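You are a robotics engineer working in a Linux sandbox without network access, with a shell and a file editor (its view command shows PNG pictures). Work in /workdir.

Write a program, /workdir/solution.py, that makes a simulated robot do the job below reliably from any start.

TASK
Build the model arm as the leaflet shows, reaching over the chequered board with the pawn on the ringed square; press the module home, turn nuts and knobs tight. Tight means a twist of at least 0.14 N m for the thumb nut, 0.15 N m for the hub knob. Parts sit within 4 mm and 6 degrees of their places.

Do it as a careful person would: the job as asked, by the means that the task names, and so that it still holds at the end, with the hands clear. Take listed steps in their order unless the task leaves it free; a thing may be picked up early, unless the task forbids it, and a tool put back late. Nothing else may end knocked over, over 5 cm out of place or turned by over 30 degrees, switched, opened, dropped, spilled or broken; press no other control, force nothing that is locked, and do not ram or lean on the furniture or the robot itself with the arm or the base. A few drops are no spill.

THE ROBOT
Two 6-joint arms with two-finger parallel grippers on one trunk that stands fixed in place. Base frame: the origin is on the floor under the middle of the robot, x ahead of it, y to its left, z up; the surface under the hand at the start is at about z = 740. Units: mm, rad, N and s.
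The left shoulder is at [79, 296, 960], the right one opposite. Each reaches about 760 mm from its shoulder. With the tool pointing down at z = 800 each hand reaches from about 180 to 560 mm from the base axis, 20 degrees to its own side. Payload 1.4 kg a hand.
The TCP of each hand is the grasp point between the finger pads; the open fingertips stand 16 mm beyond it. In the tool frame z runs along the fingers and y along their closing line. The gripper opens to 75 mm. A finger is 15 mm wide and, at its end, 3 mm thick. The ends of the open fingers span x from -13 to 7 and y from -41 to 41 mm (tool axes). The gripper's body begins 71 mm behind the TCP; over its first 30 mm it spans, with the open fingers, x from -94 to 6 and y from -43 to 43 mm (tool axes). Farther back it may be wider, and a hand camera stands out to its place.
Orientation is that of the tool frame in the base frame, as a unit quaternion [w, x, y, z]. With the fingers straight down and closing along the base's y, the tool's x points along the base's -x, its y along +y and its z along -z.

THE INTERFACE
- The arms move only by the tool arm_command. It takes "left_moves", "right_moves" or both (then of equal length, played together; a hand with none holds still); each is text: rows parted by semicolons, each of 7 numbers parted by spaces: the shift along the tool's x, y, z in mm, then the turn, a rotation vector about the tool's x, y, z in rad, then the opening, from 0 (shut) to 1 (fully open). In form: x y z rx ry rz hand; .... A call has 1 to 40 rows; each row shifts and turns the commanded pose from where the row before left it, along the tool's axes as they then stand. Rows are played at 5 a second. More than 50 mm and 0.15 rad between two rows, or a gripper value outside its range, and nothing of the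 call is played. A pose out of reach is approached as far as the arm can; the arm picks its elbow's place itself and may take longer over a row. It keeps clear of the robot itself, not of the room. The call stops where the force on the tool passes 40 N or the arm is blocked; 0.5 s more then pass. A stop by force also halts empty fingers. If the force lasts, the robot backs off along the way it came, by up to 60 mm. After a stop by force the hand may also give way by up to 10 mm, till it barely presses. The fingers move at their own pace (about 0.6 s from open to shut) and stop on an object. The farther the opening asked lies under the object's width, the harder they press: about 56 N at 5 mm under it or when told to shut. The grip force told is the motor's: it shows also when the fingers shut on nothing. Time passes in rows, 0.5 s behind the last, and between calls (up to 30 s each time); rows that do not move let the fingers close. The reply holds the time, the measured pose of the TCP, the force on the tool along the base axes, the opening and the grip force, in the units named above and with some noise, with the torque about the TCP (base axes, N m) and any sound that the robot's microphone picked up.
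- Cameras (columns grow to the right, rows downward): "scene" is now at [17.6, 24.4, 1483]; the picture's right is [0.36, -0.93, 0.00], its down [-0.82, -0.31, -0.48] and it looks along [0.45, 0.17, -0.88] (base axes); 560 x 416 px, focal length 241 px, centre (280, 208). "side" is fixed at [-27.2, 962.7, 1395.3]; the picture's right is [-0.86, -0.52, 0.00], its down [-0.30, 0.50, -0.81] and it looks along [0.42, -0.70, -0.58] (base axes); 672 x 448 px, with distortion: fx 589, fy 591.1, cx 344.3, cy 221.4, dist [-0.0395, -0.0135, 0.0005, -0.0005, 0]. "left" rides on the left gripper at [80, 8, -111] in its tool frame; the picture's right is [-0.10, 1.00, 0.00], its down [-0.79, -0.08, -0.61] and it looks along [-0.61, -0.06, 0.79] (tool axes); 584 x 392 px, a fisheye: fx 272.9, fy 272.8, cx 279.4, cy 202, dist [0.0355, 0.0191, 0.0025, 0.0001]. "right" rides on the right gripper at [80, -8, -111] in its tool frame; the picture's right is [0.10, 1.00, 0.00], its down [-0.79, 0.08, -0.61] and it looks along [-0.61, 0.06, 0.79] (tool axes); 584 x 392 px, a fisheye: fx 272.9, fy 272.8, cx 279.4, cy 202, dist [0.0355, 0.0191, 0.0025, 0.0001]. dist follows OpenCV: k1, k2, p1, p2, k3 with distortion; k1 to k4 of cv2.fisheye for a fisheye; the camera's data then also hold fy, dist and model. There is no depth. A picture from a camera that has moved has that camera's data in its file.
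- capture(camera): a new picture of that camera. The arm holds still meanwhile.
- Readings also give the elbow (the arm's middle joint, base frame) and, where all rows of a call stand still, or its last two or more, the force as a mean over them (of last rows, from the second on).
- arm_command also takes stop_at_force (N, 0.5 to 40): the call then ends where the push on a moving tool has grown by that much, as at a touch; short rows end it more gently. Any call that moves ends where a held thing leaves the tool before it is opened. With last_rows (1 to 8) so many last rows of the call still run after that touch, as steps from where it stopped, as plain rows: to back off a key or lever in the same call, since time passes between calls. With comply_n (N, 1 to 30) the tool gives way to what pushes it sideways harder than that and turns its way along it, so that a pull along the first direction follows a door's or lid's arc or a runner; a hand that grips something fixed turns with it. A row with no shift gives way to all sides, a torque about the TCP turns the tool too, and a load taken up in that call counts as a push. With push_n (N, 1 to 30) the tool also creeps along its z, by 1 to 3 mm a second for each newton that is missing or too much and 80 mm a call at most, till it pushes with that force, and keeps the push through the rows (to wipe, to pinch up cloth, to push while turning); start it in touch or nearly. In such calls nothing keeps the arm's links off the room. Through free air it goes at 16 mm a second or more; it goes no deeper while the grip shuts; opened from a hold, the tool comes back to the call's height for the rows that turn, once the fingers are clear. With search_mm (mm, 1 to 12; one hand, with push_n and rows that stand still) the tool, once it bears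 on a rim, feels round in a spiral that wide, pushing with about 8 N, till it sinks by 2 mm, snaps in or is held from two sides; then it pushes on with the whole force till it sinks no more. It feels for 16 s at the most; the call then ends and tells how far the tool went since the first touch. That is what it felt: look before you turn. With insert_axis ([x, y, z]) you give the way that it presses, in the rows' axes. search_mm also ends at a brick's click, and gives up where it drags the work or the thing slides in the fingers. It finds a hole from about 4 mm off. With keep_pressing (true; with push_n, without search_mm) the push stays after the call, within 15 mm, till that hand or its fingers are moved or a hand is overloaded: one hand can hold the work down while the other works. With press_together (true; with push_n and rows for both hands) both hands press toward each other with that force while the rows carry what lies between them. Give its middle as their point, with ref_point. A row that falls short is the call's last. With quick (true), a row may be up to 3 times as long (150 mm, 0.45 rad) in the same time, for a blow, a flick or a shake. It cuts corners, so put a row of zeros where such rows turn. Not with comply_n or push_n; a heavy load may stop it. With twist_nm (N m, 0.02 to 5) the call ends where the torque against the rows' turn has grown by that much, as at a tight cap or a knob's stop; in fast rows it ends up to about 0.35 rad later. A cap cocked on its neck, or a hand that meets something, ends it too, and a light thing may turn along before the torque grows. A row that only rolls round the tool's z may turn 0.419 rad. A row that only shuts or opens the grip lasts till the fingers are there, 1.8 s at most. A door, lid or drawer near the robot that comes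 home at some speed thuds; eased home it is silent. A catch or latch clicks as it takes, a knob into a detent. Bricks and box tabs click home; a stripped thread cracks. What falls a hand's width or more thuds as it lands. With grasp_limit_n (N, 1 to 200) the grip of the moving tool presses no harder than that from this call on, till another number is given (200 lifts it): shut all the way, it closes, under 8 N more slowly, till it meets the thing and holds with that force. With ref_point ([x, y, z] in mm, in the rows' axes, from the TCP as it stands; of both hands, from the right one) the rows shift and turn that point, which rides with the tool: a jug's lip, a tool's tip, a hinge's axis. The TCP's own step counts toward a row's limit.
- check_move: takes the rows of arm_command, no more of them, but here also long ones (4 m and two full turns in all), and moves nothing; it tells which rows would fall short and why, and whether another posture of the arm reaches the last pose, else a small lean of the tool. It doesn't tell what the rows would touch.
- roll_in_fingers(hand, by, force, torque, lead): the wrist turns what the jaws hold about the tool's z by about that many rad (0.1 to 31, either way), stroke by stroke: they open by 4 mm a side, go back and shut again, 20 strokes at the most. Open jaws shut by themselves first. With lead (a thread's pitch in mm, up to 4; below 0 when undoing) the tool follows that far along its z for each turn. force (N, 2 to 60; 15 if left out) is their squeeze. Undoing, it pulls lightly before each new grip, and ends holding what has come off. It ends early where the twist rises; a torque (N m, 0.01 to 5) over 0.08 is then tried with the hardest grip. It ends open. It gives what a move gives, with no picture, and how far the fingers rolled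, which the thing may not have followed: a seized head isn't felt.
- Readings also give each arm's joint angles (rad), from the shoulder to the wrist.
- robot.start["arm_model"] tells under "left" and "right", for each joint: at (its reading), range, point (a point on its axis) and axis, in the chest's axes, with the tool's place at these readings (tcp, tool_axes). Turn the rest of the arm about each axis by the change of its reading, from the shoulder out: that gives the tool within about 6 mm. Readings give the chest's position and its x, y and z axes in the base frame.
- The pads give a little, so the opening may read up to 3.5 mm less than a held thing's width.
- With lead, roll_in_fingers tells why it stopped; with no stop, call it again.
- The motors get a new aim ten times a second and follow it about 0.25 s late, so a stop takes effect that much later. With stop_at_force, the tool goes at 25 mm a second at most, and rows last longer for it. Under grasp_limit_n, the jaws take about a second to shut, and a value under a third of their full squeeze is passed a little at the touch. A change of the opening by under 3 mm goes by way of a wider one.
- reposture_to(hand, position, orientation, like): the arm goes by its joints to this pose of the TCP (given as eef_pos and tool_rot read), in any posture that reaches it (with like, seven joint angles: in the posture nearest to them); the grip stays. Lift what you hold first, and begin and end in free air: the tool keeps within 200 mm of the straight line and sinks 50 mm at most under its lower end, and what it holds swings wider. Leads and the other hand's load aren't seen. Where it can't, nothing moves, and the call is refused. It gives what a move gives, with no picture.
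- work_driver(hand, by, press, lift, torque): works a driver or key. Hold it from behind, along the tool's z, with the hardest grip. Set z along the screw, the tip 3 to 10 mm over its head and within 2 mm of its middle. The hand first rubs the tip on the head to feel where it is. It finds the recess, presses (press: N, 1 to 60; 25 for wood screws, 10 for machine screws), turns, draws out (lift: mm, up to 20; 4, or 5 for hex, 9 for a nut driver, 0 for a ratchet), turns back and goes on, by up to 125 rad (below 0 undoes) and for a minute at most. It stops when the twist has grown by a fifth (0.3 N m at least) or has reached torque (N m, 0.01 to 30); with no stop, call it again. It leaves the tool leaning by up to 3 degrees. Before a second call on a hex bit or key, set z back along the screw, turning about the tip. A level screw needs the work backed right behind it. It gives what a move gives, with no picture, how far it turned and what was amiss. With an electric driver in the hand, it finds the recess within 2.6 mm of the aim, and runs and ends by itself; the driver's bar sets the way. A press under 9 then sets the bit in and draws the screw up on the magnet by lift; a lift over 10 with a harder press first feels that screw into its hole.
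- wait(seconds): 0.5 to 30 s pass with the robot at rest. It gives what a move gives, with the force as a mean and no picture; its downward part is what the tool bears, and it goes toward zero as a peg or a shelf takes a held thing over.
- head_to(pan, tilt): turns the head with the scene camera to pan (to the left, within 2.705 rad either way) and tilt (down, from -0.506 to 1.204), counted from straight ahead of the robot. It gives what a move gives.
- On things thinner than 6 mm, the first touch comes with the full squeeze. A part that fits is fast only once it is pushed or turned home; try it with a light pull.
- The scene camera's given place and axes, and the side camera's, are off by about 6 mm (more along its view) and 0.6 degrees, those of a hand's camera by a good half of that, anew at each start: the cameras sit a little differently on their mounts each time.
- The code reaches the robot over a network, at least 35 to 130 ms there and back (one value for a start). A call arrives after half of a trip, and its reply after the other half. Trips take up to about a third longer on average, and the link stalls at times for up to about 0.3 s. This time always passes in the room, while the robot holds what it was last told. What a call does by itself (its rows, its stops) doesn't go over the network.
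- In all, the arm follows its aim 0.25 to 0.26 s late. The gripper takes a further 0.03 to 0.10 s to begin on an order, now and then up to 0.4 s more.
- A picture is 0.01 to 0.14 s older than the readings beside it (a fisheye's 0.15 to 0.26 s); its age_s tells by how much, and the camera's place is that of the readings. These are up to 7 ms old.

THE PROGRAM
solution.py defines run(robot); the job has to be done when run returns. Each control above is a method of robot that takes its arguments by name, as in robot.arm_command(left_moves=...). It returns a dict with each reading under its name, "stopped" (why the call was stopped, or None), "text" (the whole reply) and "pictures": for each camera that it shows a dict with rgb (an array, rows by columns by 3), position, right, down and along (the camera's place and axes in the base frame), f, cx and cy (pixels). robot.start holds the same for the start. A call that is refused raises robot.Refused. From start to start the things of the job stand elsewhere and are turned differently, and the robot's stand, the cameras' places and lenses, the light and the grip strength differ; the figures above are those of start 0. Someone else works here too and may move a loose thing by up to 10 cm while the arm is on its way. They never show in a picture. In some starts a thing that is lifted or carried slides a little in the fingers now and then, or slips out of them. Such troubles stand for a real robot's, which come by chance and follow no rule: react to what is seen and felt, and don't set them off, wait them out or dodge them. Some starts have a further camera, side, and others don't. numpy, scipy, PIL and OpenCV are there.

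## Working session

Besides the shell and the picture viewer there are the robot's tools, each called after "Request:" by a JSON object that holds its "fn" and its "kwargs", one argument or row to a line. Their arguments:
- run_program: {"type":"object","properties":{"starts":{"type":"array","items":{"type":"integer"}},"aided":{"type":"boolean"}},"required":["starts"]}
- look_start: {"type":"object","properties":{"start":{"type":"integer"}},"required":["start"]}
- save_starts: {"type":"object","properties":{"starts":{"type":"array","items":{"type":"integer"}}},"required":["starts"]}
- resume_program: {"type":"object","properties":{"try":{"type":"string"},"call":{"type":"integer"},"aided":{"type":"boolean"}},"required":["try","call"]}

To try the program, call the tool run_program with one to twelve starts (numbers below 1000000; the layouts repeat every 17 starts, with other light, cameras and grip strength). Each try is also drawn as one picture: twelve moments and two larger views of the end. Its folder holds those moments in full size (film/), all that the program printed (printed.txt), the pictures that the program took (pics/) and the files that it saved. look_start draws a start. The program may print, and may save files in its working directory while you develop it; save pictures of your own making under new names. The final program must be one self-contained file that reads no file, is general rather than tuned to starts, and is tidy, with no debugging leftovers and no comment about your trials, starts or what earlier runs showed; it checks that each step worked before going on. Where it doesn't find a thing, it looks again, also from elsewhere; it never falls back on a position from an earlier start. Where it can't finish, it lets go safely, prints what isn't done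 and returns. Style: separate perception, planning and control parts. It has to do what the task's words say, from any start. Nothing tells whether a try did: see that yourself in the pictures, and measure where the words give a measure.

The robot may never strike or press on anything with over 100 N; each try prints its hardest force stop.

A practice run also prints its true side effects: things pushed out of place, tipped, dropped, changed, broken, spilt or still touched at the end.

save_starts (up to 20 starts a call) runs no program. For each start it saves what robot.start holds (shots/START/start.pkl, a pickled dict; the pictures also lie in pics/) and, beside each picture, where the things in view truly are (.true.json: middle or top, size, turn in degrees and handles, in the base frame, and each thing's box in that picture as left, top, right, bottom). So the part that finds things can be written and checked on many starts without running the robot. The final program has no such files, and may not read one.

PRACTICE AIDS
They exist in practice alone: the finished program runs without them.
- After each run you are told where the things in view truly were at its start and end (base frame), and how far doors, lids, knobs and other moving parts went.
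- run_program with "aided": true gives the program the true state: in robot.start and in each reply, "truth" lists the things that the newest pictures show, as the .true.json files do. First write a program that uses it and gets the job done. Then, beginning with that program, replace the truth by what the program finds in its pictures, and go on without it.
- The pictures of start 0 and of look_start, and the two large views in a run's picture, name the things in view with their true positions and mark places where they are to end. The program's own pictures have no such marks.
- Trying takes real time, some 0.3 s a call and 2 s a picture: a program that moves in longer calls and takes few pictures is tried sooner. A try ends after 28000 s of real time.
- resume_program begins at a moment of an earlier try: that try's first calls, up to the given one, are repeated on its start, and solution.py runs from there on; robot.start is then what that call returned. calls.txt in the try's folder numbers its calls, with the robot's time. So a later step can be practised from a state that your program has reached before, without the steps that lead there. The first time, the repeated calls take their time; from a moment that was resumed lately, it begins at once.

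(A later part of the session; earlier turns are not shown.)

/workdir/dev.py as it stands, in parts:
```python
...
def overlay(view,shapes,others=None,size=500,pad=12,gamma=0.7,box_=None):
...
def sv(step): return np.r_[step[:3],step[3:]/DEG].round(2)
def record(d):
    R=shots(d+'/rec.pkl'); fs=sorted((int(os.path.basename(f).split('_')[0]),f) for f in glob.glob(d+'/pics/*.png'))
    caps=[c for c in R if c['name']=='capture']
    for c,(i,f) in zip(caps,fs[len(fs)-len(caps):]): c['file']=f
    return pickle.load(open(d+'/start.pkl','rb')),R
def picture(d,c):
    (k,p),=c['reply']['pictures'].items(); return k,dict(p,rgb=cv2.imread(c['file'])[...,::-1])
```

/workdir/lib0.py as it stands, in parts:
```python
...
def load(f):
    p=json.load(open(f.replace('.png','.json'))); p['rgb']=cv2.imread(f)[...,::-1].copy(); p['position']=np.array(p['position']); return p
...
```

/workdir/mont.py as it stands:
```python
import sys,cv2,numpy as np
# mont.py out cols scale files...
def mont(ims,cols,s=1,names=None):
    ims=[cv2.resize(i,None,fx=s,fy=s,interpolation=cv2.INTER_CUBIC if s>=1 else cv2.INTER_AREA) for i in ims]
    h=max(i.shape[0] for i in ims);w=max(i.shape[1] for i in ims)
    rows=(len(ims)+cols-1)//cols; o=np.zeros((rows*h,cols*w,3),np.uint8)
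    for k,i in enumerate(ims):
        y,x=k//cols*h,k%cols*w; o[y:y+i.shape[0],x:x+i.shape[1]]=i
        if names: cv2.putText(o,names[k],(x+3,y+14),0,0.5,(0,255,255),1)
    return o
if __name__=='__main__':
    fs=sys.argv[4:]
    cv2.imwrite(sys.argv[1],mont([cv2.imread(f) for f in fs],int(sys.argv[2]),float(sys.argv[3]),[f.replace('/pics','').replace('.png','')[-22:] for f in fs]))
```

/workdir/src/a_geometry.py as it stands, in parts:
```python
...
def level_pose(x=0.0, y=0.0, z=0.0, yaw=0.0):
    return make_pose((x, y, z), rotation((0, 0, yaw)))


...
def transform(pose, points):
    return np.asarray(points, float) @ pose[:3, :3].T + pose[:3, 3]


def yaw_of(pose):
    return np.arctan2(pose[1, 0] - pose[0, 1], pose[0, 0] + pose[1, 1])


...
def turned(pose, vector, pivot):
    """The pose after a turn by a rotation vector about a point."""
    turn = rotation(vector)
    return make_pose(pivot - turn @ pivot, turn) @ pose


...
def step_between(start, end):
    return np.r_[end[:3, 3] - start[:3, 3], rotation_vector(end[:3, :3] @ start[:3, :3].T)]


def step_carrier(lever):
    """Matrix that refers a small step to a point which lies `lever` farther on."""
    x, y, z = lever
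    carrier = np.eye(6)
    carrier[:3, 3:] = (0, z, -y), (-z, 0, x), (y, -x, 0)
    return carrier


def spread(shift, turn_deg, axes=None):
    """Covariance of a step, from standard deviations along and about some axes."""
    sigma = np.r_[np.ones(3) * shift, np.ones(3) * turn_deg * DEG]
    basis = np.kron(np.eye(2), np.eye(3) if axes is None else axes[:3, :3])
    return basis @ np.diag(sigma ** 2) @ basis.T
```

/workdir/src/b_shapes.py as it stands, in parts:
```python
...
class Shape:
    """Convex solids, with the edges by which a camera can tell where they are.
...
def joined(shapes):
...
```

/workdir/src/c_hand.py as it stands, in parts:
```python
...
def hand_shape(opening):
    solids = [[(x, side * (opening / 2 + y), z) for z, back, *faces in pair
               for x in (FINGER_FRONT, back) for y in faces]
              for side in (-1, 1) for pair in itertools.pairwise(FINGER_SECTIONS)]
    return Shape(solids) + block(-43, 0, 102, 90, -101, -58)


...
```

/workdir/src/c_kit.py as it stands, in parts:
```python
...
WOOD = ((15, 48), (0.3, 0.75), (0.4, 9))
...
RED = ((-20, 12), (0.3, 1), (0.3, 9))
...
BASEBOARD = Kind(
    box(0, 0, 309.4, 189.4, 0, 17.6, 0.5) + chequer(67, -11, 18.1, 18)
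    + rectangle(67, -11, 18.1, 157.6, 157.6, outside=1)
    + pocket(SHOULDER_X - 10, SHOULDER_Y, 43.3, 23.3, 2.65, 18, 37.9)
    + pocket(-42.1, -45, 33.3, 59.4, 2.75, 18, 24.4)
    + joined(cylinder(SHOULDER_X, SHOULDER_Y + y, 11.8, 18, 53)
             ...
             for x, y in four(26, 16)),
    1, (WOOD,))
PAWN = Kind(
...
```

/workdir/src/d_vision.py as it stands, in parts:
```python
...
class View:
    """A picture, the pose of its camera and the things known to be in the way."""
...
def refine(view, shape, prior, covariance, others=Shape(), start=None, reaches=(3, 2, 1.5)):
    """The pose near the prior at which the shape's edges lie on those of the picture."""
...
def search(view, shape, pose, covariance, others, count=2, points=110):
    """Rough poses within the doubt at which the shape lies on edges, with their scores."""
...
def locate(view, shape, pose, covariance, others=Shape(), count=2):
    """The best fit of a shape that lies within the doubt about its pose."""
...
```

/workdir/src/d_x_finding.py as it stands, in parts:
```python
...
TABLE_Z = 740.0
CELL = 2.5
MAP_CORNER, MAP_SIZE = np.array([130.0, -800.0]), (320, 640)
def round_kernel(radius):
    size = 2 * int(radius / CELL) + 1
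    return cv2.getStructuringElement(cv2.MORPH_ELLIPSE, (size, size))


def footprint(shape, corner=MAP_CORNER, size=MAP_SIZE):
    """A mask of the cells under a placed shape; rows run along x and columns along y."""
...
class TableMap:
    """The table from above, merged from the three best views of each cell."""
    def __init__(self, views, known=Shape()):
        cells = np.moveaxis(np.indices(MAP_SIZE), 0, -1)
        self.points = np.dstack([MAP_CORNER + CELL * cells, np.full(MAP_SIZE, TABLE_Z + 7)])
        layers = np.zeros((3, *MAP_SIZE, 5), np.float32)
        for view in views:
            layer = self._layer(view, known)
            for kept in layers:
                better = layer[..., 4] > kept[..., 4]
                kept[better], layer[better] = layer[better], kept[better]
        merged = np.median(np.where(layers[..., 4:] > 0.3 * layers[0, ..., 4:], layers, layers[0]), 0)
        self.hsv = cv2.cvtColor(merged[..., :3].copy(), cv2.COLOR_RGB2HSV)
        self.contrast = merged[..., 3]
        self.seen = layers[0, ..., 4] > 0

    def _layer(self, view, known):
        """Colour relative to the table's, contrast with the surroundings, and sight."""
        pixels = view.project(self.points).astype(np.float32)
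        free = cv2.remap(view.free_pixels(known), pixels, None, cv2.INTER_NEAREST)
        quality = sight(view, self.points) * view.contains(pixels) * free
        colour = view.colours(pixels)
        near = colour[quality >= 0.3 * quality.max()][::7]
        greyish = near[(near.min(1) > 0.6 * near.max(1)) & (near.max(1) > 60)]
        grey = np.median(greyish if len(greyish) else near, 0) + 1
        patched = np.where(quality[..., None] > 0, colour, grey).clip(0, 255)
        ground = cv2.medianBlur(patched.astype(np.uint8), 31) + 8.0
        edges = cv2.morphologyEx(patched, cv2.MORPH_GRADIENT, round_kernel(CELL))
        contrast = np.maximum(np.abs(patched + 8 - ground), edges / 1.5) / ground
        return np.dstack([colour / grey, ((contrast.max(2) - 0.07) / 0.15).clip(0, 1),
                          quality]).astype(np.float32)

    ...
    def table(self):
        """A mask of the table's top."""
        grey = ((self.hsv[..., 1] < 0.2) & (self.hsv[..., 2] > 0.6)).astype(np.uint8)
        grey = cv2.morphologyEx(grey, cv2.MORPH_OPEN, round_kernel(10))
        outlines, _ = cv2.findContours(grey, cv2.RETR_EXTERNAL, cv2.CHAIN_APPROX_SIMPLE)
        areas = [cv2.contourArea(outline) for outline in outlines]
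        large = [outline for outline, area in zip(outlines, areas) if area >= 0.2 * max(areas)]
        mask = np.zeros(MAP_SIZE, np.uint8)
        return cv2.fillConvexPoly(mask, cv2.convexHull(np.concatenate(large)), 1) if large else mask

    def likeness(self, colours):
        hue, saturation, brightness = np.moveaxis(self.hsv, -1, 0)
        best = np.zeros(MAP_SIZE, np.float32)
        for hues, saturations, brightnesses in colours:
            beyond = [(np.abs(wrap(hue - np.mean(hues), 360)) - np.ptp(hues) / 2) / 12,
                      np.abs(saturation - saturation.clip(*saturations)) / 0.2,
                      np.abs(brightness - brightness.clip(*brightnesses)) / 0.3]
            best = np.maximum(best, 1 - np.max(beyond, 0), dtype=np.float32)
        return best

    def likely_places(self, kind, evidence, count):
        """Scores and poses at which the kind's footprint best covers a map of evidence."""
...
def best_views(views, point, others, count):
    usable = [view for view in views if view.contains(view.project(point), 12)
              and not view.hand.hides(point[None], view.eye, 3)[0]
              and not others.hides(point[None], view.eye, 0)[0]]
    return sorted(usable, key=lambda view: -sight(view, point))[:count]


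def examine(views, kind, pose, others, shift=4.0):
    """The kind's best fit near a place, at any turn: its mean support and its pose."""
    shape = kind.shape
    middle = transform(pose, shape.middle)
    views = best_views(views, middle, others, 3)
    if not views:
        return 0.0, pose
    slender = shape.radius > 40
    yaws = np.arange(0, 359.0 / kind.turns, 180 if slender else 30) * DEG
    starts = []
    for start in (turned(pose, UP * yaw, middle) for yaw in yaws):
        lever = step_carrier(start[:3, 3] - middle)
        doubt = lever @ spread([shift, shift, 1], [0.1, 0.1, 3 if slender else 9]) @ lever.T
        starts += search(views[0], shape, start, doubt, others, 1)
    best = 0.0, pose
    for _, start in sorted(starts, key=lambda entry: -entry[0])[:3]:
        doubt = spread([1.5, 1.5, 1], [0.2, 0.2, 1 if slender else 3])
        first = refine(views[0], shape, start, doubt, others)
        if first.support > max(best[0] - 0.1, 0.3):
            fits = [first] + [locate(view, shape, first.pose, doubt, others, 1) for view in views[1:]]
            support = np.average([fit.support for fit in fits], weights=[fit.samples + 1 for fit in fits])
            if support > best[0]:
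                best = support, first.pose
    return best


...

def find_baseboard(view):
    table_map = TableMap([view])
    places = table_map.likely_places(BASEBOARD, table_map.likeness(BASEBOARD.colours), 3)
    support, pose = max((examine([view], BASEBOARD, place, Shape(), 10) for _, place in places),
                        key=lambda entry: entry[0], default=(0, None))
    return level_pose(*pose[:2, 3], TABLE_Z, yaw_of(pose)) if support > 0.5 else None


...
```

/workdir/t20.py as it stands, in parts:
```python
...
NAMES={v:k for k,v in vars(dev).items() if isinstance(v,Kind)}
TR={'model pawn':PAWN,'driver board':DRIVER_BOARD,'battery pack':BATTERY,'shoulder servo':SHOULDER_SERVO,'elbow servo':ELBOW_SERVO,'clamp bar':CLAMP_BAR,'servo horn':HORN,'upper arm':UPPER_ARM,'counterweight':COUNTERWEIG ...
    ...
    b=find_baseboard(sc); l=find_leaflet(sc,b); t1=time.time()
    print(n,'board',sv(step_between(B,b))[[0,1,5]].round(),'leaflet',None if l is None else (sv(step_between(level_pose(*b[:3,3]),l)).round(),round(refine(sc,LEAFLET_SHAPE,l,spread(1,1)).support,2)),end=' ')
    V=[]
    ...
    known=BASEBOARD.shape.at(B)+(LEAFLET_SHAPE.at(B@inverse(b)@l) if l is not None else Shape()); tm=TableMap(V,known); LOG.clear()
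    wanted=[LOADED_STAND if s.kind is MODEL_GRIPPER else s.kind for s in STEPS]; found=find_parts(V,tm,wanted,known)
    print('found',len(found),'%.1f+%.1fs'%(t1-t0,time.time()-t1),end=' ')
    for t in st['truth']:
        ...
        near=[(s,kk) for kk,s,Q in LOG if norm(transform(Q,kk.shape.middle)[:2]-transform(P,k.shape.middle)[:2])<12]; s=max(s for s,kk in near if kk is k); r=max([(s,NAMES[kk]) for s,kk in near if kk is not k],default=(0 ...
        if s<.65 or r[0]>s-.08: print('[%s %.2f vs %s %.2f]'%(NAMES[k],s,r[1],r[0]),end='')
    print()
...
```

View /workdir/start0/pics/000_side.png

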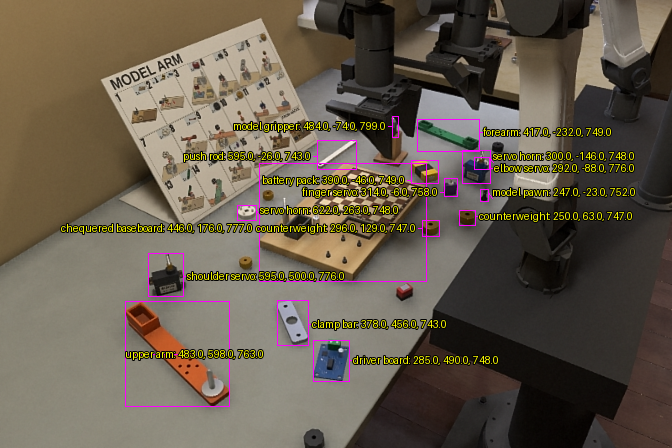

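```bash
cd /workdir; cat > t21.py <<'E'
from dev import *
ims=[]
for n in range(12):
    d='runs/006_start%d'%n; st,R=record(d); p=picture(d,R[2])[1]; sc=View(p); out,B=pickle.load(open('v/survey%d.pkl'%n,'rb'))
    tm=TableMap([sc]); L=tm.likeness(BASEBOARD.colours); pl=tm.likely_places(BASEBOARD,L,3)
    print(n,[(round(s,2),sv(step_between(B,P))[[0,1,5]].round().tolist(),round(examine([sc],BASEBOARD,P,Shape(),10)[0],2)) for s,P in pl], 'direct %.2f'%locate(sc,BASEBOARD.shape,B,spread([10,10,4],[.3,.3,1.5])).support)
    ims.append(p['rgb'][...,::-1])
cv2.imwrite('v/a.png',mont(ims,3))
E
python3 t21.py
```

```text
0 [(np.float64(0.7), [-1.0, 4.0, 178.0], np.float64(0.9)), (np.float64(0.47), [446.0, 412.0, 178.0], 0.0), (np.float64(0.47), [482.0, 412.0, 178.0], 0.0)] direct 0.91
1 [(np.float64(0.65), [13.0, 2.0, 1.0], np.float64(0.91)), (np.float64(0.61), [-332.0, 624.0, 67.0], 0.0), (np.float64(0.51), [-70.0, 2.0, 1.0], np.float64(0.39))] direct 0.76
2 [(np.float64(0.56), [248.0, 742.0, 92.0], 0.0), (np.float64(0.51), [190.0, 732.0, -178.0], 0.0), (np.float64(0.51), [190.0, 734.0, -178.0], 0.0)] direct 0.89
3 [(np.float64(0.66), [5.0, -6.0, -179.0], np.float64(0.88)), (np.float64(0.52), [-48.0, 56.0, 91.0], np.float64(0.31)), (np.float64(0.47), [20.0, 56.0, 91.0], np.float64(0.33))] direct 0.87
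4 [(np.float64(0.56), [18.0, -1.0, -179.0], np.float64(0.89)), (np.float64(0.5), [66.0, 67.0, 91.0], np.float64(0.47)), (np.float64(0.48), [-122.0, -748.0, -149.0], 0.0)] direct 0.90
5 [(np.float64(0.6), [11.0, 5.0, -179.0], np.float64(0.89)), (np.float64(0.57), [179.0, 740.0, 91.0], 0.0), (np.float64(0.52), [119.0, 757.0, 175.0], 0.0)] direct 0.89
6 [(np.float64(0.51), [-54.0, 72.0, 90.0], np.float64(0.32)), (np.float64(0.49), [-7.0, 32.0, 180.0], np.float64(0.89)), (np.float64(0.49), [-7.0, 15.0, 180.0], np.float64(0.89))] direct 0.89
7 [(np.float64(0.56), [200.0, 725.0, 177.0], 0.0), (np.float64(0.55), [255.0, 710.0, 87.0], 0.0), (np.float64(0.46), [-330.0, 743.0, 147.0], 0.0)] direct 0.88
8 [(np.float64(0.65), [182.0, 809.0, -179.0], 0.0), (np.float64(0.54), [239.0, 749.0, 91.0], 0.0), (np.float64(0.51), [242.0, 809.0, -179.0], 0.0)] direct 0.89
9 [(np.float64(0.54), [280.0, 741.0, 88.0], 0.0), (np.float64(0.51), [12.0, 4.0, 178.0], np.float64(0.88)), (np.float64(0.51), [-35.0, 69.0, 88.0], np.float64(0.35))] direct 0.88
10 [(np.float64(0.55), [280.0, 712.0, 90.0], 0.0), (np.float64(0.54), [-2.0, -12.0, 180.0], np.float64(0.89)), (np.float64(0.5), [223.0, 772.0, 180.0], 0.0)] direct 0.89
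11 [(np.float64(0.56), [15.0, -0.0, 180.0], np.float64(0.9)), (np.float64(0.48), [-42.0, 62.0, 90.0], np.float64(0.42)), (np.float64(0.48), [-40.0, 62.0, 90.0], np.float64(0.42))] direct 0.90
```

View /workdir/v/a.png

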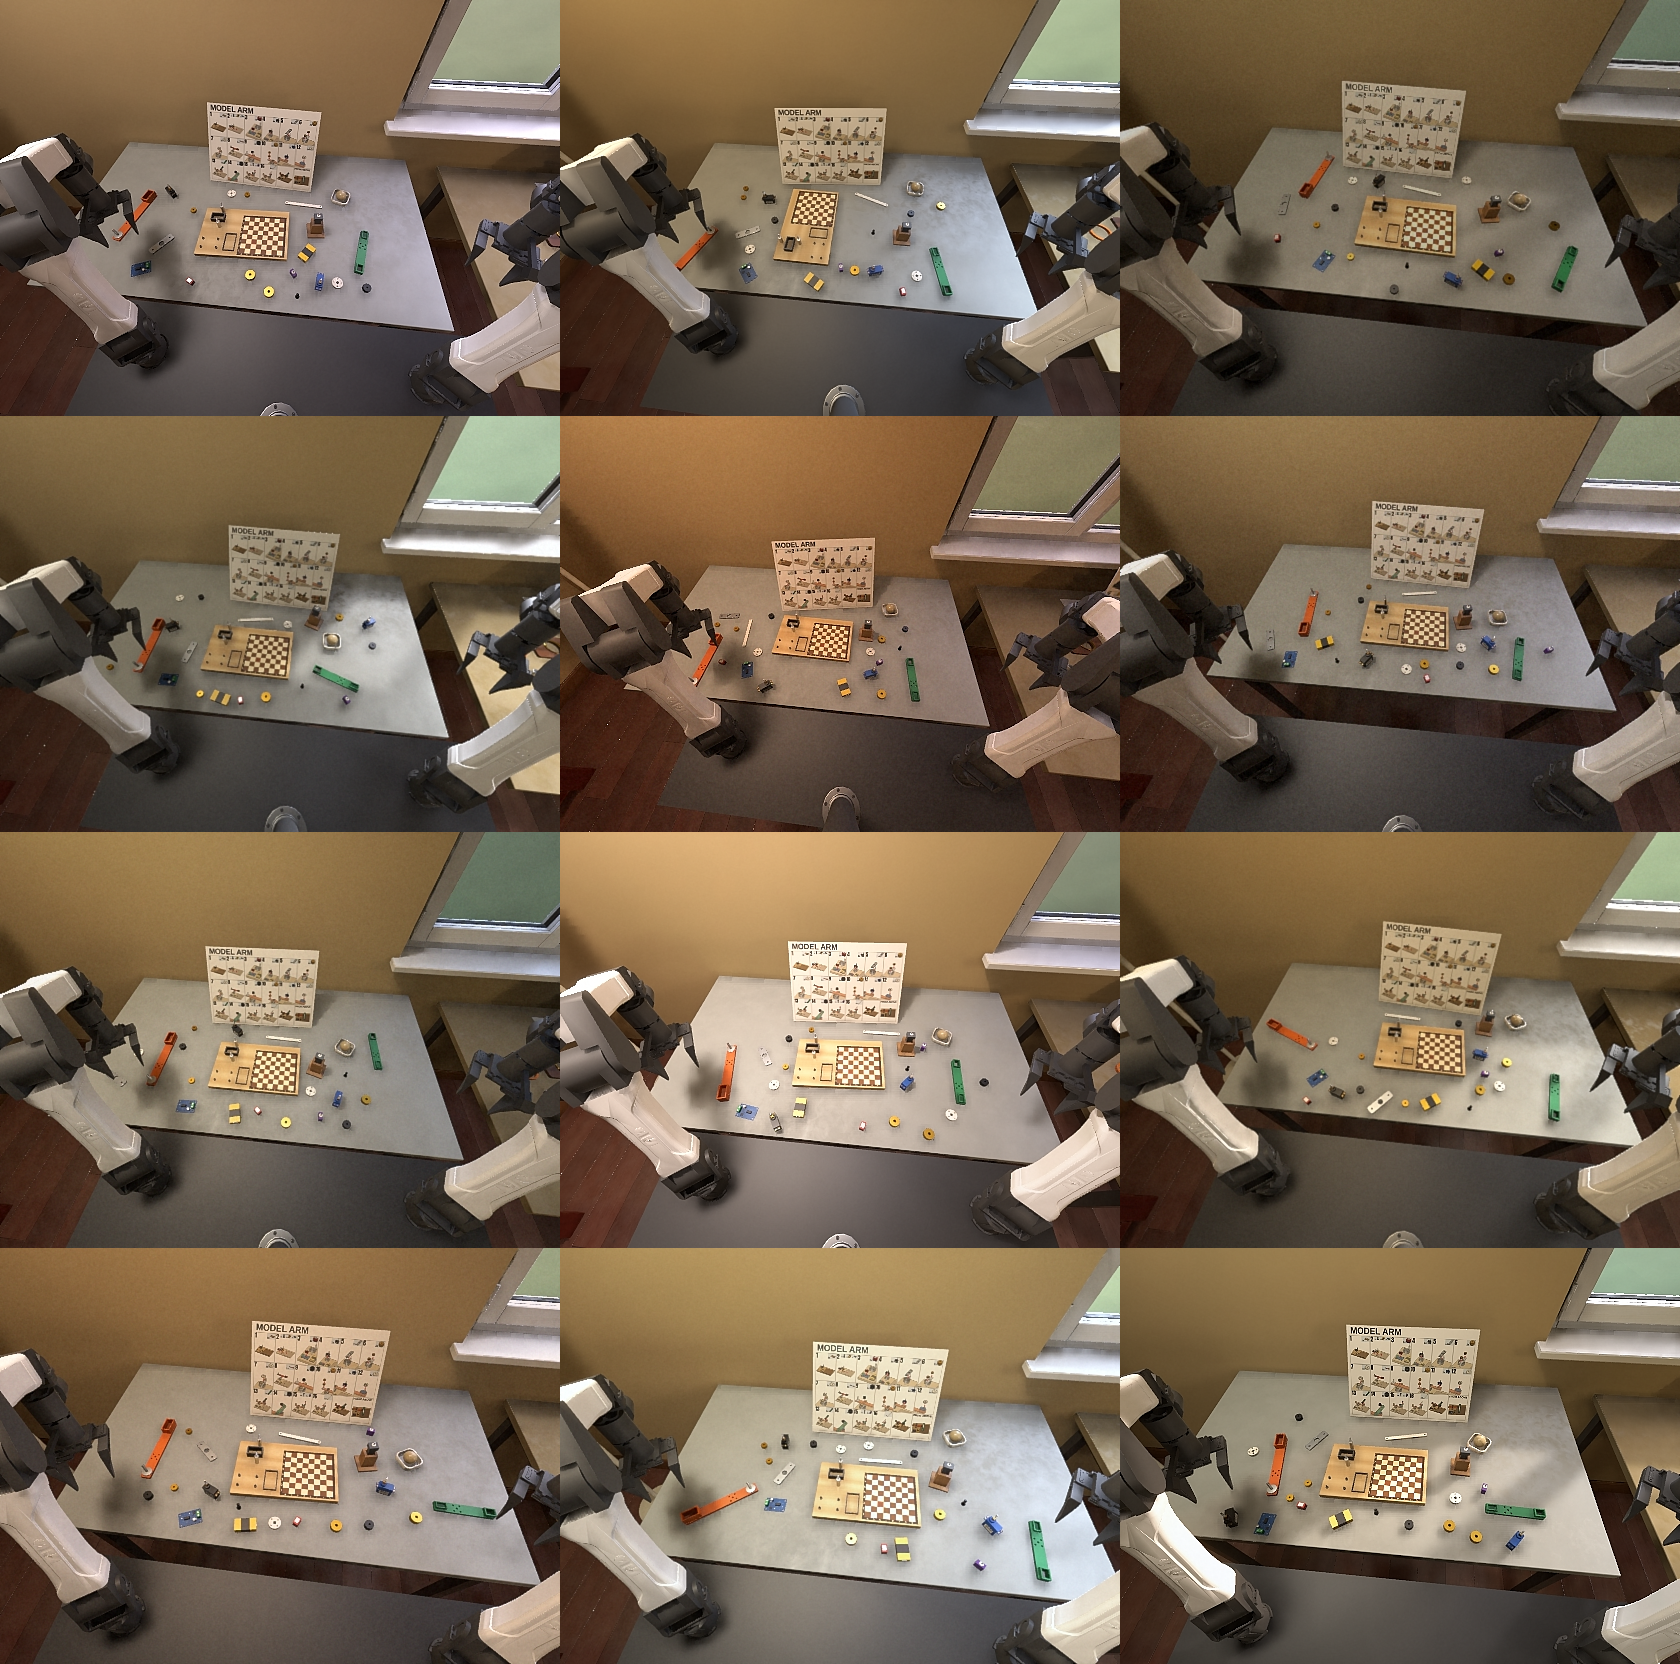

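```bash
cd /workdir; python3 - <<'E'
s=open('src/d_x_finding.py').read()
s=s.replace('''    places = table_map.likely_places(BASEBOARD, table_map.likeness(BASEBOARD.colours), 3)
''','''    wood = cv2.morphologyEx(table_map.likeness(BASEBOARD.colours), cv2.MORPH_CLOSE, round_kernel(15))
    places = table_map.likely_places(BASEBOARD, wood * table_map.table, 5)
''').replace("slender = shape.radius > 40","slender = shape.radius > 44")
open('src/d_x_finding.py','w').write(s)
s=open('src/c_kit.py').read()
s=s.replace("    1, (WOOD,))","    1, (WOOD, RED))")
open('src/c_kit.py','w').write(s)
E
python3 t20.py 0 1 2 3 4 5 > /tmp/a.txt & python3 t20.py 6 7 8 9 10 11 > /tmp/b.txt; wait; cat /tmp/a.txt /tmp/b.txt
```

```text
0 board [-4.  2. -0.] leaflet (array([227., -18.,   2.,  -1.,   5.,  -4.]), np.float64(0.96)) found 18 1.4+11.8s BAD driver board [999   0] 
1 board [13. -2.  0.] leaflet (array([213., -58.,   1.,  -0.,   1.,   5.]), np.float64(0.81)) found 19 1.6+13.5s BAD counterweight [436.   0.] BAD servo horn [ 2. 10.] [ELBOW_SERVO 0.62 vs  0.00]
2 board [-1. -3.  0.] leaflet (array([243.,  62.,   4.,   0.,   1.,  -3.]), np.float64(0.85)) found 20 1.0+11.3s 
3 board [ -0. -12.   0.] leaflet (array([238., -82.,   2.,   0.,   1.,  -3.]), np.float64(0.87)) found 20 1.5+12.3s [ELBOW_SERVO 0.73 vs SHOULDER_SERVO 0.72][MODULE 0.63 vs  0.00]
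4 board [ 8.  0. -0.] leaflet (array([164., -33.,  -1.,  -1.,   5.,   9.]), np.float64(0.95)) found 19 1.4+15.0s BAD clamp bar [999   0] 
5 board [9. 3. 0.] leaflet (array([231., -36.,   0.,  -0.,   1.,  -3.]), np.float64(0.78)) found 20 1.6+15.3s BAD clamp bar [4. 0.] [MODULE 0.64 vs  0.00]
6 board [-9.  5.  0.] leaflet (array([209.,  13.,   2.,   0.,   2.,   2.]), np.float64(0.86)) found 20 1.1+13.8s [ELBOW_SERVO 0.73 vs SHOULDER_SERVO 0.73]
7 board [-3. -2.  0.] leaflet (array([196.,  -3.,   3.,  -1.,   4.,   3.]), np.float64(0.92)) found 19 1.7+11.3s BAD shoulder servo [999   0] [ELBOW_SERVO 0.77 vs SHOULDER_SERVO 0.76]
8 board [11. -5. -0.] leaflet (array([189., -21.,   0.,   0.,   1.,  -5.]), np.float64(0.79)) found 20 1.1+11.1s 
9 board [10.  2. -1.] leaflet (array([225., -64.,   4.,  -0.,   1.,  -1.]), np.float64(0.87)) found 19 1.5+16.6s BAD model pawn [5. 0.] BAD shoulder servo [8. 0.] BAD clamp bar [11.  1.] [UPPER_ARM 0.62 vs MODULE 0.29]
10 board [ -3. -14.  -0.] leaflet (array([232.,  -3.,   1.,  -1.,   5.,  -1.]), np.float64(0.93)) found 18 1.6+16.1s BAD clamp bar [999   0] BAD counterweight [268.   0.] 
11 board [ 1. -2.  0.] leaflet (array([242., -79.,   0.,  -0.,   2.,   2.]), np.float64(0.78)) found 18 1.7+11.6s BAD clamp bar [999   0] BAD servo horn [668.  25.] [SHOULDER_SERVO 0.64 vs BATTERY 0.40][MODULE 0.53 vs  0.00]
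```

View /workdir/v/a.png

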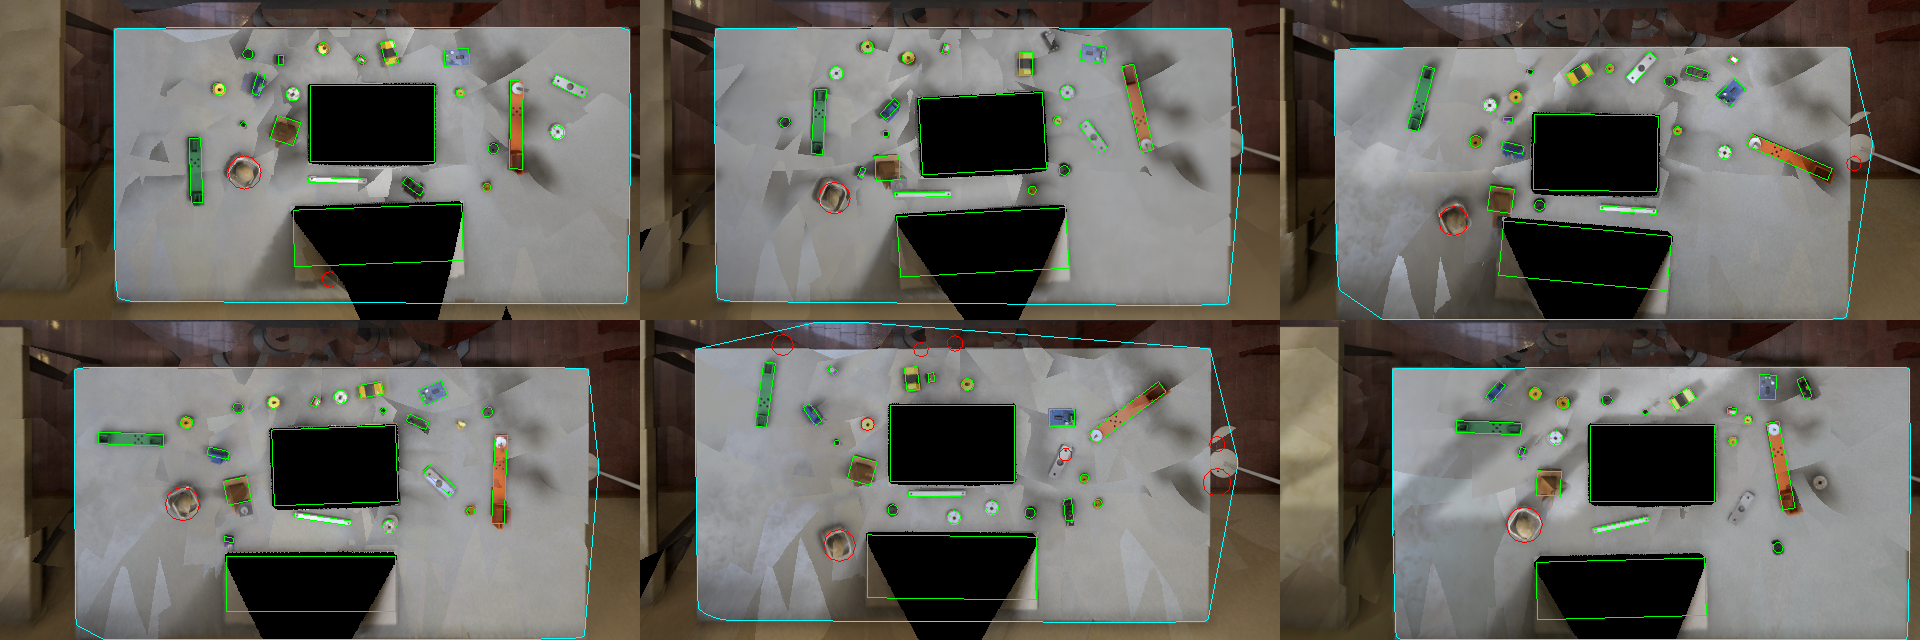

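```bash
cd /workdir; python3 - <<'E'
s=open('src/d_x_finding.py').read()
s=s.replace('''        cells = np.moveaxis(np.indices(MAP_SIZE), 0, -1)
''','''        self.views, self.known = views, known
        cells = np.moveaxis(np.indices(MAP_SIZE), 0, -1)
''')
a=s.index('        grey = ((self.hsv[..., 1] < 0.2)'); b=s.index('    def likeness')
s=s[:a]+'''        grey = ((self.hsv[..., 1] < 0.2) & (self.hsv[..., 2] > 0.5) & self.seen).astype(np.uint8)
        grey = cv2.morphologyEx(grey | footprint(self.known), cv2.MORPH_OPEN, round_kernel(10))
        grey = cv2.morphologyEx(grey, cv2.MORPH_CLOSE, round_kernel(20))
        outlines, _ = cv2.findContours(grey, cv2.RETR_EXTERNAL, cv2.CHAIN_APPROX_SIMPLE)
        cv2.drawContours(grey, outlines, -1, 1, cv2.FILLED)
        cells = cv2.findNonZero(cv2.morphologyEx(grey, cv2.MORPH_OPEN, np.ones((61, 61)), borderValue=0))
        return grey if cells is None else cv2.fillConvexPoly(0 * grey, cv2.convexHull(cells), 1)

'''+s[b:]
a=s.index('def examine'); b=s.index('def find_baseboard')
s=s[:a]+'''def examine(views, kind, pose, others, shift, yaw_step):
    """The kind's best fit near a place, tried at turns of a step apart: mean support and pose."""
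    shape = kind.shape
    middle = transform(pose, shape.middle)
    views = best_views(views, middle, others, 3)
    if not views:
        return 0.0, pose
    starts = []
    for yaw in np.arange(0, 359.0 / kind.turns, yaw_step) * DEG:
        start = turned(pose, UP * yaw, middle)
        lever = step_carrier(start[:3, 3] - middle)
        doubt = lever @ spread([shift, shift, 1], [0.1, 0.1, 3 if yaw_step > 90 else yaw_step / 3]) @ lever.T
        starts += search(views[0], shape, start, doubt, others, 1)
    best = 0.0, pose
    for _, start in sorted(starts, key=lambda entry: -entry[0])[:3]:
        doubt = spread([1.5, 1.5, 1], [0.2, 0.2, min(3, 90 / shape.radius)])
        first = refine(views[0], shape, start, doubt, others)
        if first.support > max(best[0] - 0.1, 0.3):
            fits = [first] + [locate(view, shape, first.pose, doubt, others, 1) for view in views[1:]]
            support = np.average([fit.support for fit in fits], weights=[fit.samples + 1 for fit in fits])
            if support > best[0]:
                best = support, first.pose
    return best


def find_parts(table_map, wanted, thorough):
    """Kind and pose of as many of the wanted parts as stand upright on the table."""
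    views, others = table_map.views, table_map.known
    free = (cv2.dilate(footprint(others), round_kernel(CELL)) == 0) * cv2.erode(table_map.table,
                                                                                round_kernel(8))
    candidates = []
    for kind in dict.fromkeys(wanted):
        likeness = table_map.likeness(kind.colours)
        evidence = np.maximum(likeness, 0.6 * thorough) * table_map.contrast * free
        shift = (5 if thorough else 3) + kind.shape.height / 15
        yaw_step = 30 if thorough or kind.shape.radius < 44 else 180
        for _, place in table_map.likely_places(kind, evidence, wanted.count(kind) + 2 + 4 * thorough):
            support, pose = examine(views, kind, place, others, shift, yaw_step)
            if support > 0.5:
                cells = footprint(kind.shape.at(pose))
                score = support + 0.3 * cv2.mean(likeness, cells)[0] + 0.05 * np.log(kind.shape.radius)
                candidates.append((score, kind, pose, cells))
    wanted, found, taken = list(wanted), [], np.zeros(MAP_SIZE, np.uint8)
    for _, kind, pose, cells in sorted(candidates, key=lambda entry: -entry[0]):
        if kind in wanted and (cells & taken).sum() < 0.2 * cells.sum():
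            wanted.remove(kind)
            found.append((kind, level_pose(*pose[:2, 3], TABLE_Z, yaw_of(pose))))
            taken |= cells
    return found


'''+s[b:]
s=s.replace("examine([view], BASEBOARD, place, Shape(), 10)","examine([view], BASEBOARD, place, Shape(), 10, 180)")
open('src/d_x_finding.py','w').write(s)
s=open('t20.py').read()
s=s.replace("found=find_parts(V,tm,wanted,known)","found=find_parts(tm,wanted,False); n1=len(found)\n    for k,P in found: wanted.remove(k)\n    if wanted: found+=find_parts(TableMap(V,known+joined(k.shape.at(P) for k,P in found)),wanted,True)").replace("print('found',len(found)","print('found',n1,len(found)")
s=s.replace("if s<.65 or r[0]>s-.08: print('[%s %.2f vs %s %.2f]'%(NAMES[k],s,r[1],r[0]),end='')","c=lambda k:cv2.mean(tm.likeness(k.colours),footprint(k.shape.at(P)))[0]\n        if s<.65 or r[0]>s-.08 or c(k)<.5: print('[%s %.2f c%.2f vs %s %.2f c%.2f]'%(NAMES[k],s,c(k),r[1],r[0],c(getattr(dev,r[1])) if r[1] else 0),end='')")
s=s.replace(",'leaflet',None if l is None else (sv(step_between(level_pose(*b[:3,3]),l)).round(),round(refine(sc,LEAFLET_SHAPE,l,spread(1,1)).support,2))","").replace("'v/a.png'","'v/m%s.png'%sys.argv[1]")
open('t20.py','w').write(s)
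E
python3 t20.py 0 1 2 3 4 5 > /tmp/a.txt & python3 t20.py 6 7 8 9 10 11 > /tmp/b.txt; wait; cat /tmp/a.txt /tmp/b.txt; python3 mont.py v/a.png 1 1 v/m0.png v/m6.png
```

```text
0 board [-4.  2.  0.] found 17 20 1.6+12.2s 
1 board [13. -2.  0.] found 19 20 1.4+11.6s BAD servo horn [2. 9.] [ELBOW_SERVO 0.63 c0.77 vs  0.00 c0.00][COUNTERWEIGHT 0.76 c0.46 vs  0.00 c0.00]
2 board [-1. -3.  0.] found 18 20 1.1+14.5s 
3 board [ -0. -12.   0.] found 18 20 1.1+15.9s BAD push rod [168.  11.] [ELBOW_SERVO 0.73 c0.72 vs SHOULDER_SERVO 0.72 c0.37][PUSH_ROD 0.63 c0.31 vs  0.00 c0.00][MODULE 0.63 c0.48 vs HORN 0.41 c0.79]
4 board [ 8.  0. -0.] found 19 20 2.1+16.0s BAD clamp bar [4. 1.] 
5 board [9. 3. 0.] found 20 20 1.4+9.6s BAD clamp bar [4. 0.] [MODULE 0.65 c0.63 vs  0.00 c0.00]
6 board [-9.  5.  0.] found 20 20 1.4+9.8s 
7 board [-3. -2.  0.] found 17 20 1.0+13.4s BAD servo horn [ 1. 13.] [ELBOW_SERVO 0.77 c0.71 vs SHOULDER_SERVO 0.76 c0.38]
8 board [11. -5. -0.] found 20 20 1.0+8.6s 
9 board [10.  2. -1.] found 18 20 1.2+19.1s BAD model pawn [5. 0.] BAD shoulder servo [8. 0.] BAD clamp bar [11.  1.] [MODULE 0.64 c0.63 vs  0.00 c0.00][THUMB_NUT 0.63 c0.32 vs HORN 0.40 c0.76]
10 board [ -3. -14.  -0.] found 19 20 1.1+11.9s [COUNTERWEIGHT 0.84 c0.50 vs  0.00 c0.00]
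11 board [ 1. -2.  0.] found 15 18 1.5+23.3s BAD clamp bar [999   0] BAD servo horn [668.  33.] [MODULE 0.53 c0.58 vs  0.00 c0.00][SHOULDER_SERVO 0.64 c0.78 vs BATTERY 0.41 c0.88]
```

View /workdir/v/a.png

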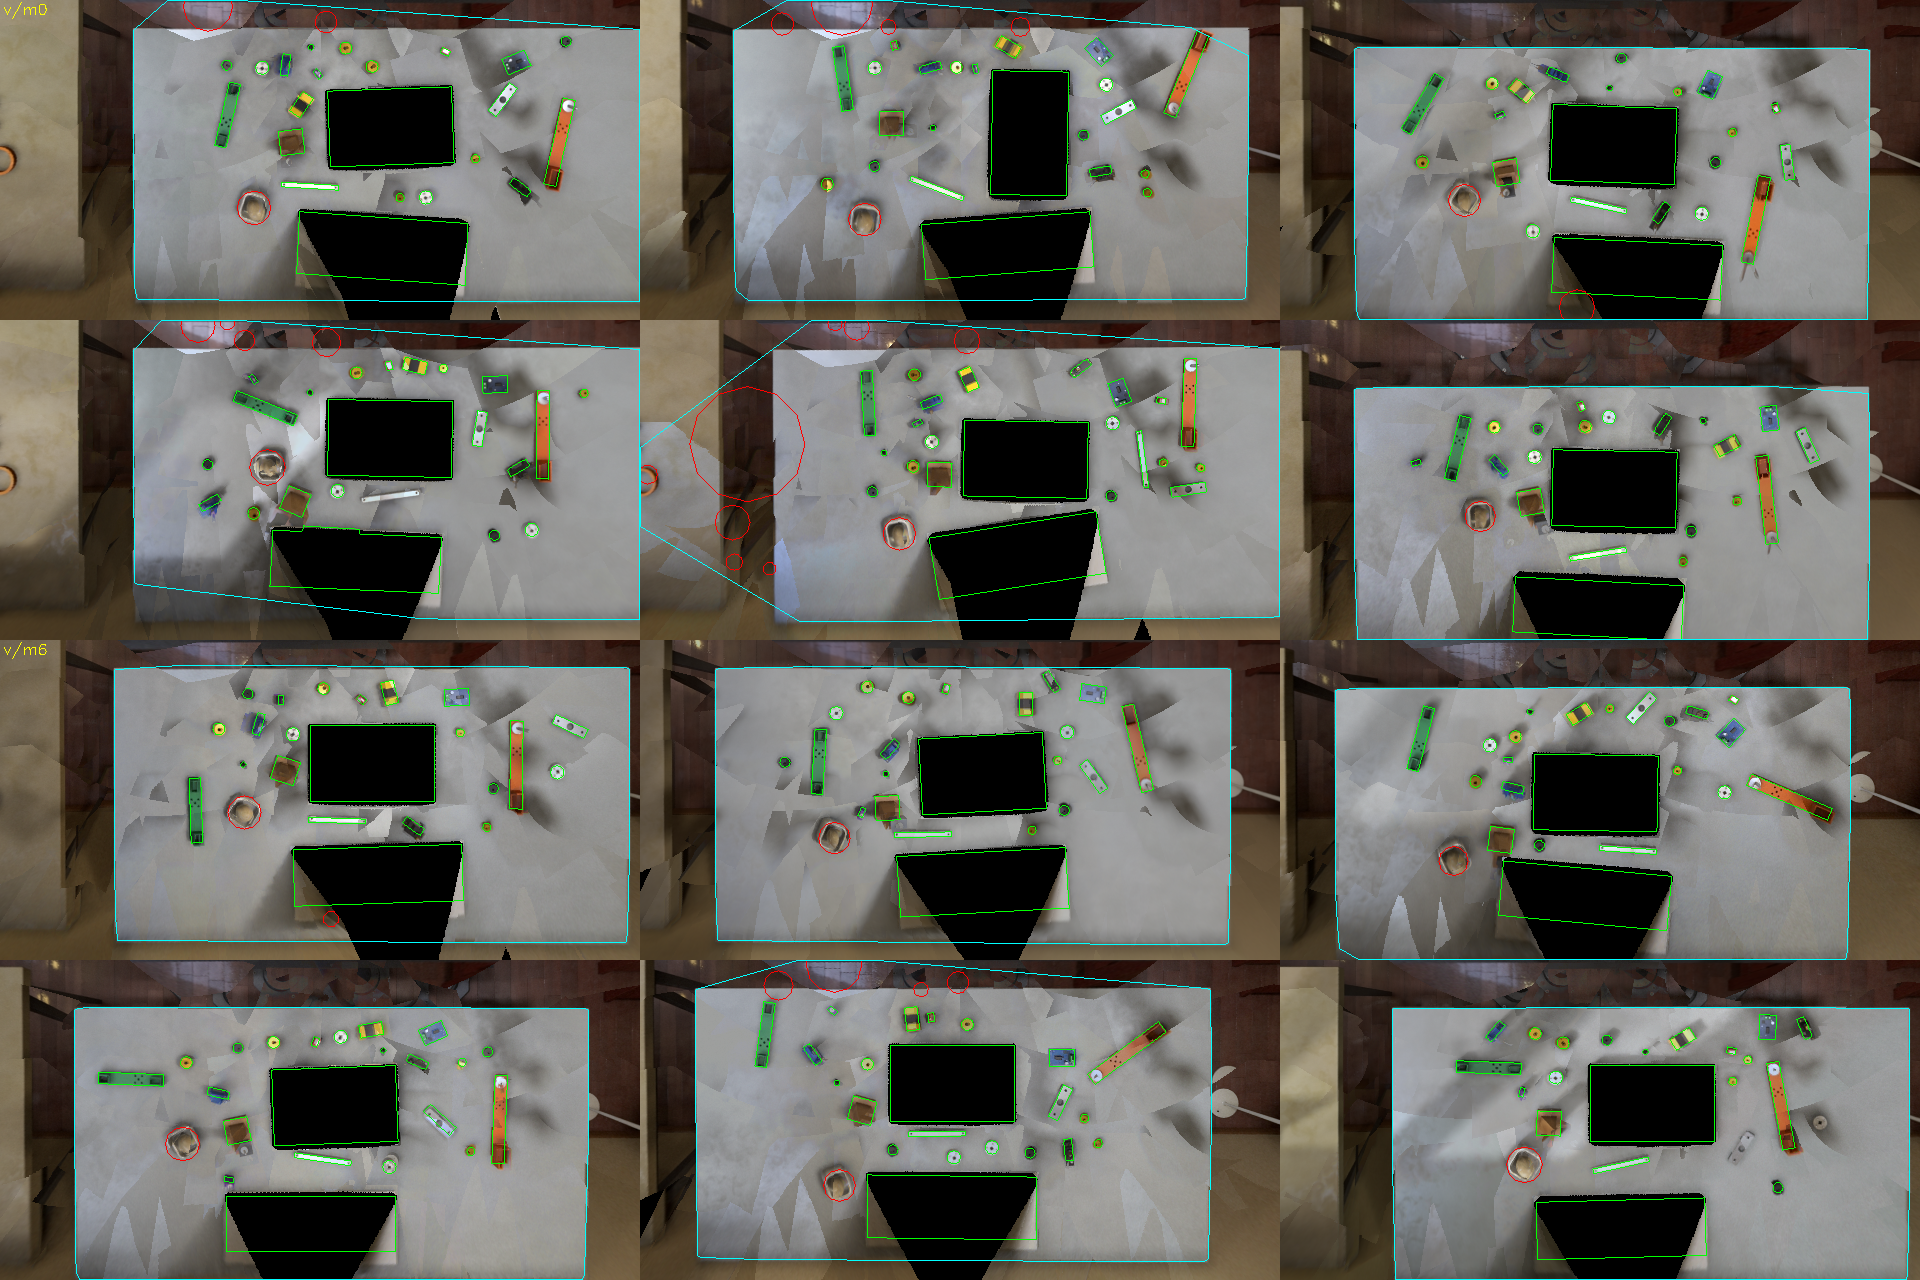

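```bash
cd /workdir; python3 - <<'E'
s=open('src/d_x_finding.py').read()
a=s.index('        cells = cv2.findNonZero'); b=s.index('    def likeness')
s=s[:a]+'''        wide = cv2.morphologyEx(grey, cv2.MORPH_OPEN, np.ones((91, 91)),
                                borderType=cv2.BORDER_CONSTANT, borderValue=0)
        outlines, _ = cv2.findContours(wide, cv2.RETR_EXTERNAL, cv2.CHAIN_APPROX_SIMPLE)
        if not outlines:
            return grey
        return cv2.fillConvexPoly(0 * grey, cv2.convexHull(max(outlines, key=cv2.contourArea)), 1)

'''+s[b:]
s=s.replace("quality >= 0.3 * quality.max()","quality >= 0.12 * quality.max()")
open('src/d_x_finding.py','w').write(s)
E
cat > t22.py <<'E'
from t20 import *
ims=[]
for n,name in ((3,'push rod'),(11,'clamp bar'),(11,'servo horn'),(0,'driver board'),(7,'servo horn')):
    d='runs/006_start%d'%n; st,R=record(d); out,B=pickle.load(open('v/survey%d.pkl'%n,'rb')); V=[]
    for p,C,T in out: v=View(p,C); v.hand=hand_shape(75).at(T); V.append(v)
    k=TR[name]; t=max((t for t in st['truth'] if t['name']==name),key=lambda t:t['centre'][1]); P=level_pose(*t['centre'][:2],740,t['yaw']*DEG); known=BASEBOARD.shape.at(B)
    tm=TableMap(V,known); pl=tm.likely_places(k,tm.likeness(k.colours)*tm.contrast*tm.table,8)
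    print(n,name,[(round(s,2).item(),sv(step_between(P,Q))[[0,1,5]].round().tolist()) for s,Q in pl],examine(V,k,P,known,4,180)[0])
    for v in best_views(V,transform(P,k.shape.middle),known,3):
        f=locate(v,k.shape,P,spread([6,6,1],[.2,.2,3]),count=4); print('  %.2f'%f.support,sv(step_between(P,f.pose))); ims.append(overlay(v,[k.shape.at(f.pose)],size=300))
cv2.imwrite('v/a.png',mont(ims,6))
E
python3 t22.py
```

```text
3 push rod [(0.74, [-372.0, -466.0, 172.0]), (0.66, [-132.0, 164.0, 82.0]), (0.64, [-157.0, 356.0, 82.0]), (0.62, [-2.0, -2.0, 178.0]), (0.62, [-252.0, 1.0, 172.0]), (0.6, [-252.0, 41.0, 172.0]), (0.59, [-362.0, 96.0, 172.0]), (0.55, [-237.0, -294.0, 148.0])] 0.8195877047066844
  0.83 [-1.8   1.89 -0.5   0.06 -0.02 -0.22]
  0.78 [-1.16  1.09  0.25  0.01 -0.03 -0.18]
  0.84 [-1.21 -0.1   0.21  0.01 -0.07 -0.2 ]
11 clamp bar [(0.77, [30.0, -274.0, 138.0]), (0.76, [43.0, -326.0, 138.0]), (0.63, [-342.0, 149.0, 122.0]), (0.63, [13.0, -564.0, 177.0]), (0.63, [326.0, -508.0, 122.0]), (0.61, [53.0, -558.0, -97.0]), (0.6, [326.0, -484.0, 122.0]), (0.57, [13.0, -524.0, -113.0])] 0.767872459600732
  0.88 [-0.75  1.23 -0.38  0.05  0.02  0.25]
  0.77 [-0.86  1.86 -0.31 -0.03 -0.07 -0.11]
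  0.68 [-1.32  1.32 -0.26 -0.   -0.   -0.33]
11 servo horn [(0.75, [-111.0, -660.0, 103.0]), (0.68, [-1.0, -1052.0, 103.0]), (0.68, [-126.0, -644.0, 103.0]), (0.68, [-221.0, -514.0, 103.0]), (0.65, [89.0, -442.0, 103.0]), (0.64, [352.0, -297.0, 103.0]), (0.62, [-134.0, -110.0, 103.0]), (0.61, [116.0, -550.0, 103.0])] 0.8169425862833805
  0.80 [-1.86  1.15  1.49  0.03 -0.05  0.21]
  0.85 [-1.95  0.27  0.79  0.03 -0.04 -0.91]
  0.79 [-1.85 -0.75  0.75  0.07 -0.03  0.74]
0 driver board [(0.61, [180.0, -732.0, -112.0]), (0.57, [85.0, -710.0, -112.0]), (0.55, [108.0, -718.0, -112.0]), (0.53, [152.0, -728.0, -112.0]), (0.51, [8.0, -578.0, -112.0]), (0.48, [-2.0, 0.0, -8.0])] 0.683597212794074
  0.61 [ 0.16 -0.12  0.25  0.05  0.07 -0.04]
  0.78 [ 0.66 -1.16  0.9   0.04  0.01 -0.07]
  0.68 [ 1.1  -4.31  0.24  0.05 -0.01  0.66]
7 servo horn [(0.91, [-48.0, -577.0, -9.0]), (0.82, [-2.0, 0.0, -9.0]), (0.73, [-145.0, -452.0, -9.0]), (0.64, [515.0, 390.0, -9.0]), (0.64, [132.0, 200.0, -9.0]), (0.64, [85.0, 50.0, -9.0]), (0.64, [-2.0, -347.0, -9.0]), (0.63, [112.0, -650.0, -9.0])] 0.8594544471743134
  0.87 [-0.67 -0.16  1.02 -0.02 -0.03 -1.74]
  0.86 [-0.94 -0.4   0.97  0.04 -0.03  0.24]
  0.84 [-0.28  1.9   0.87 -0.04 -0.03  0.3 ]
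```

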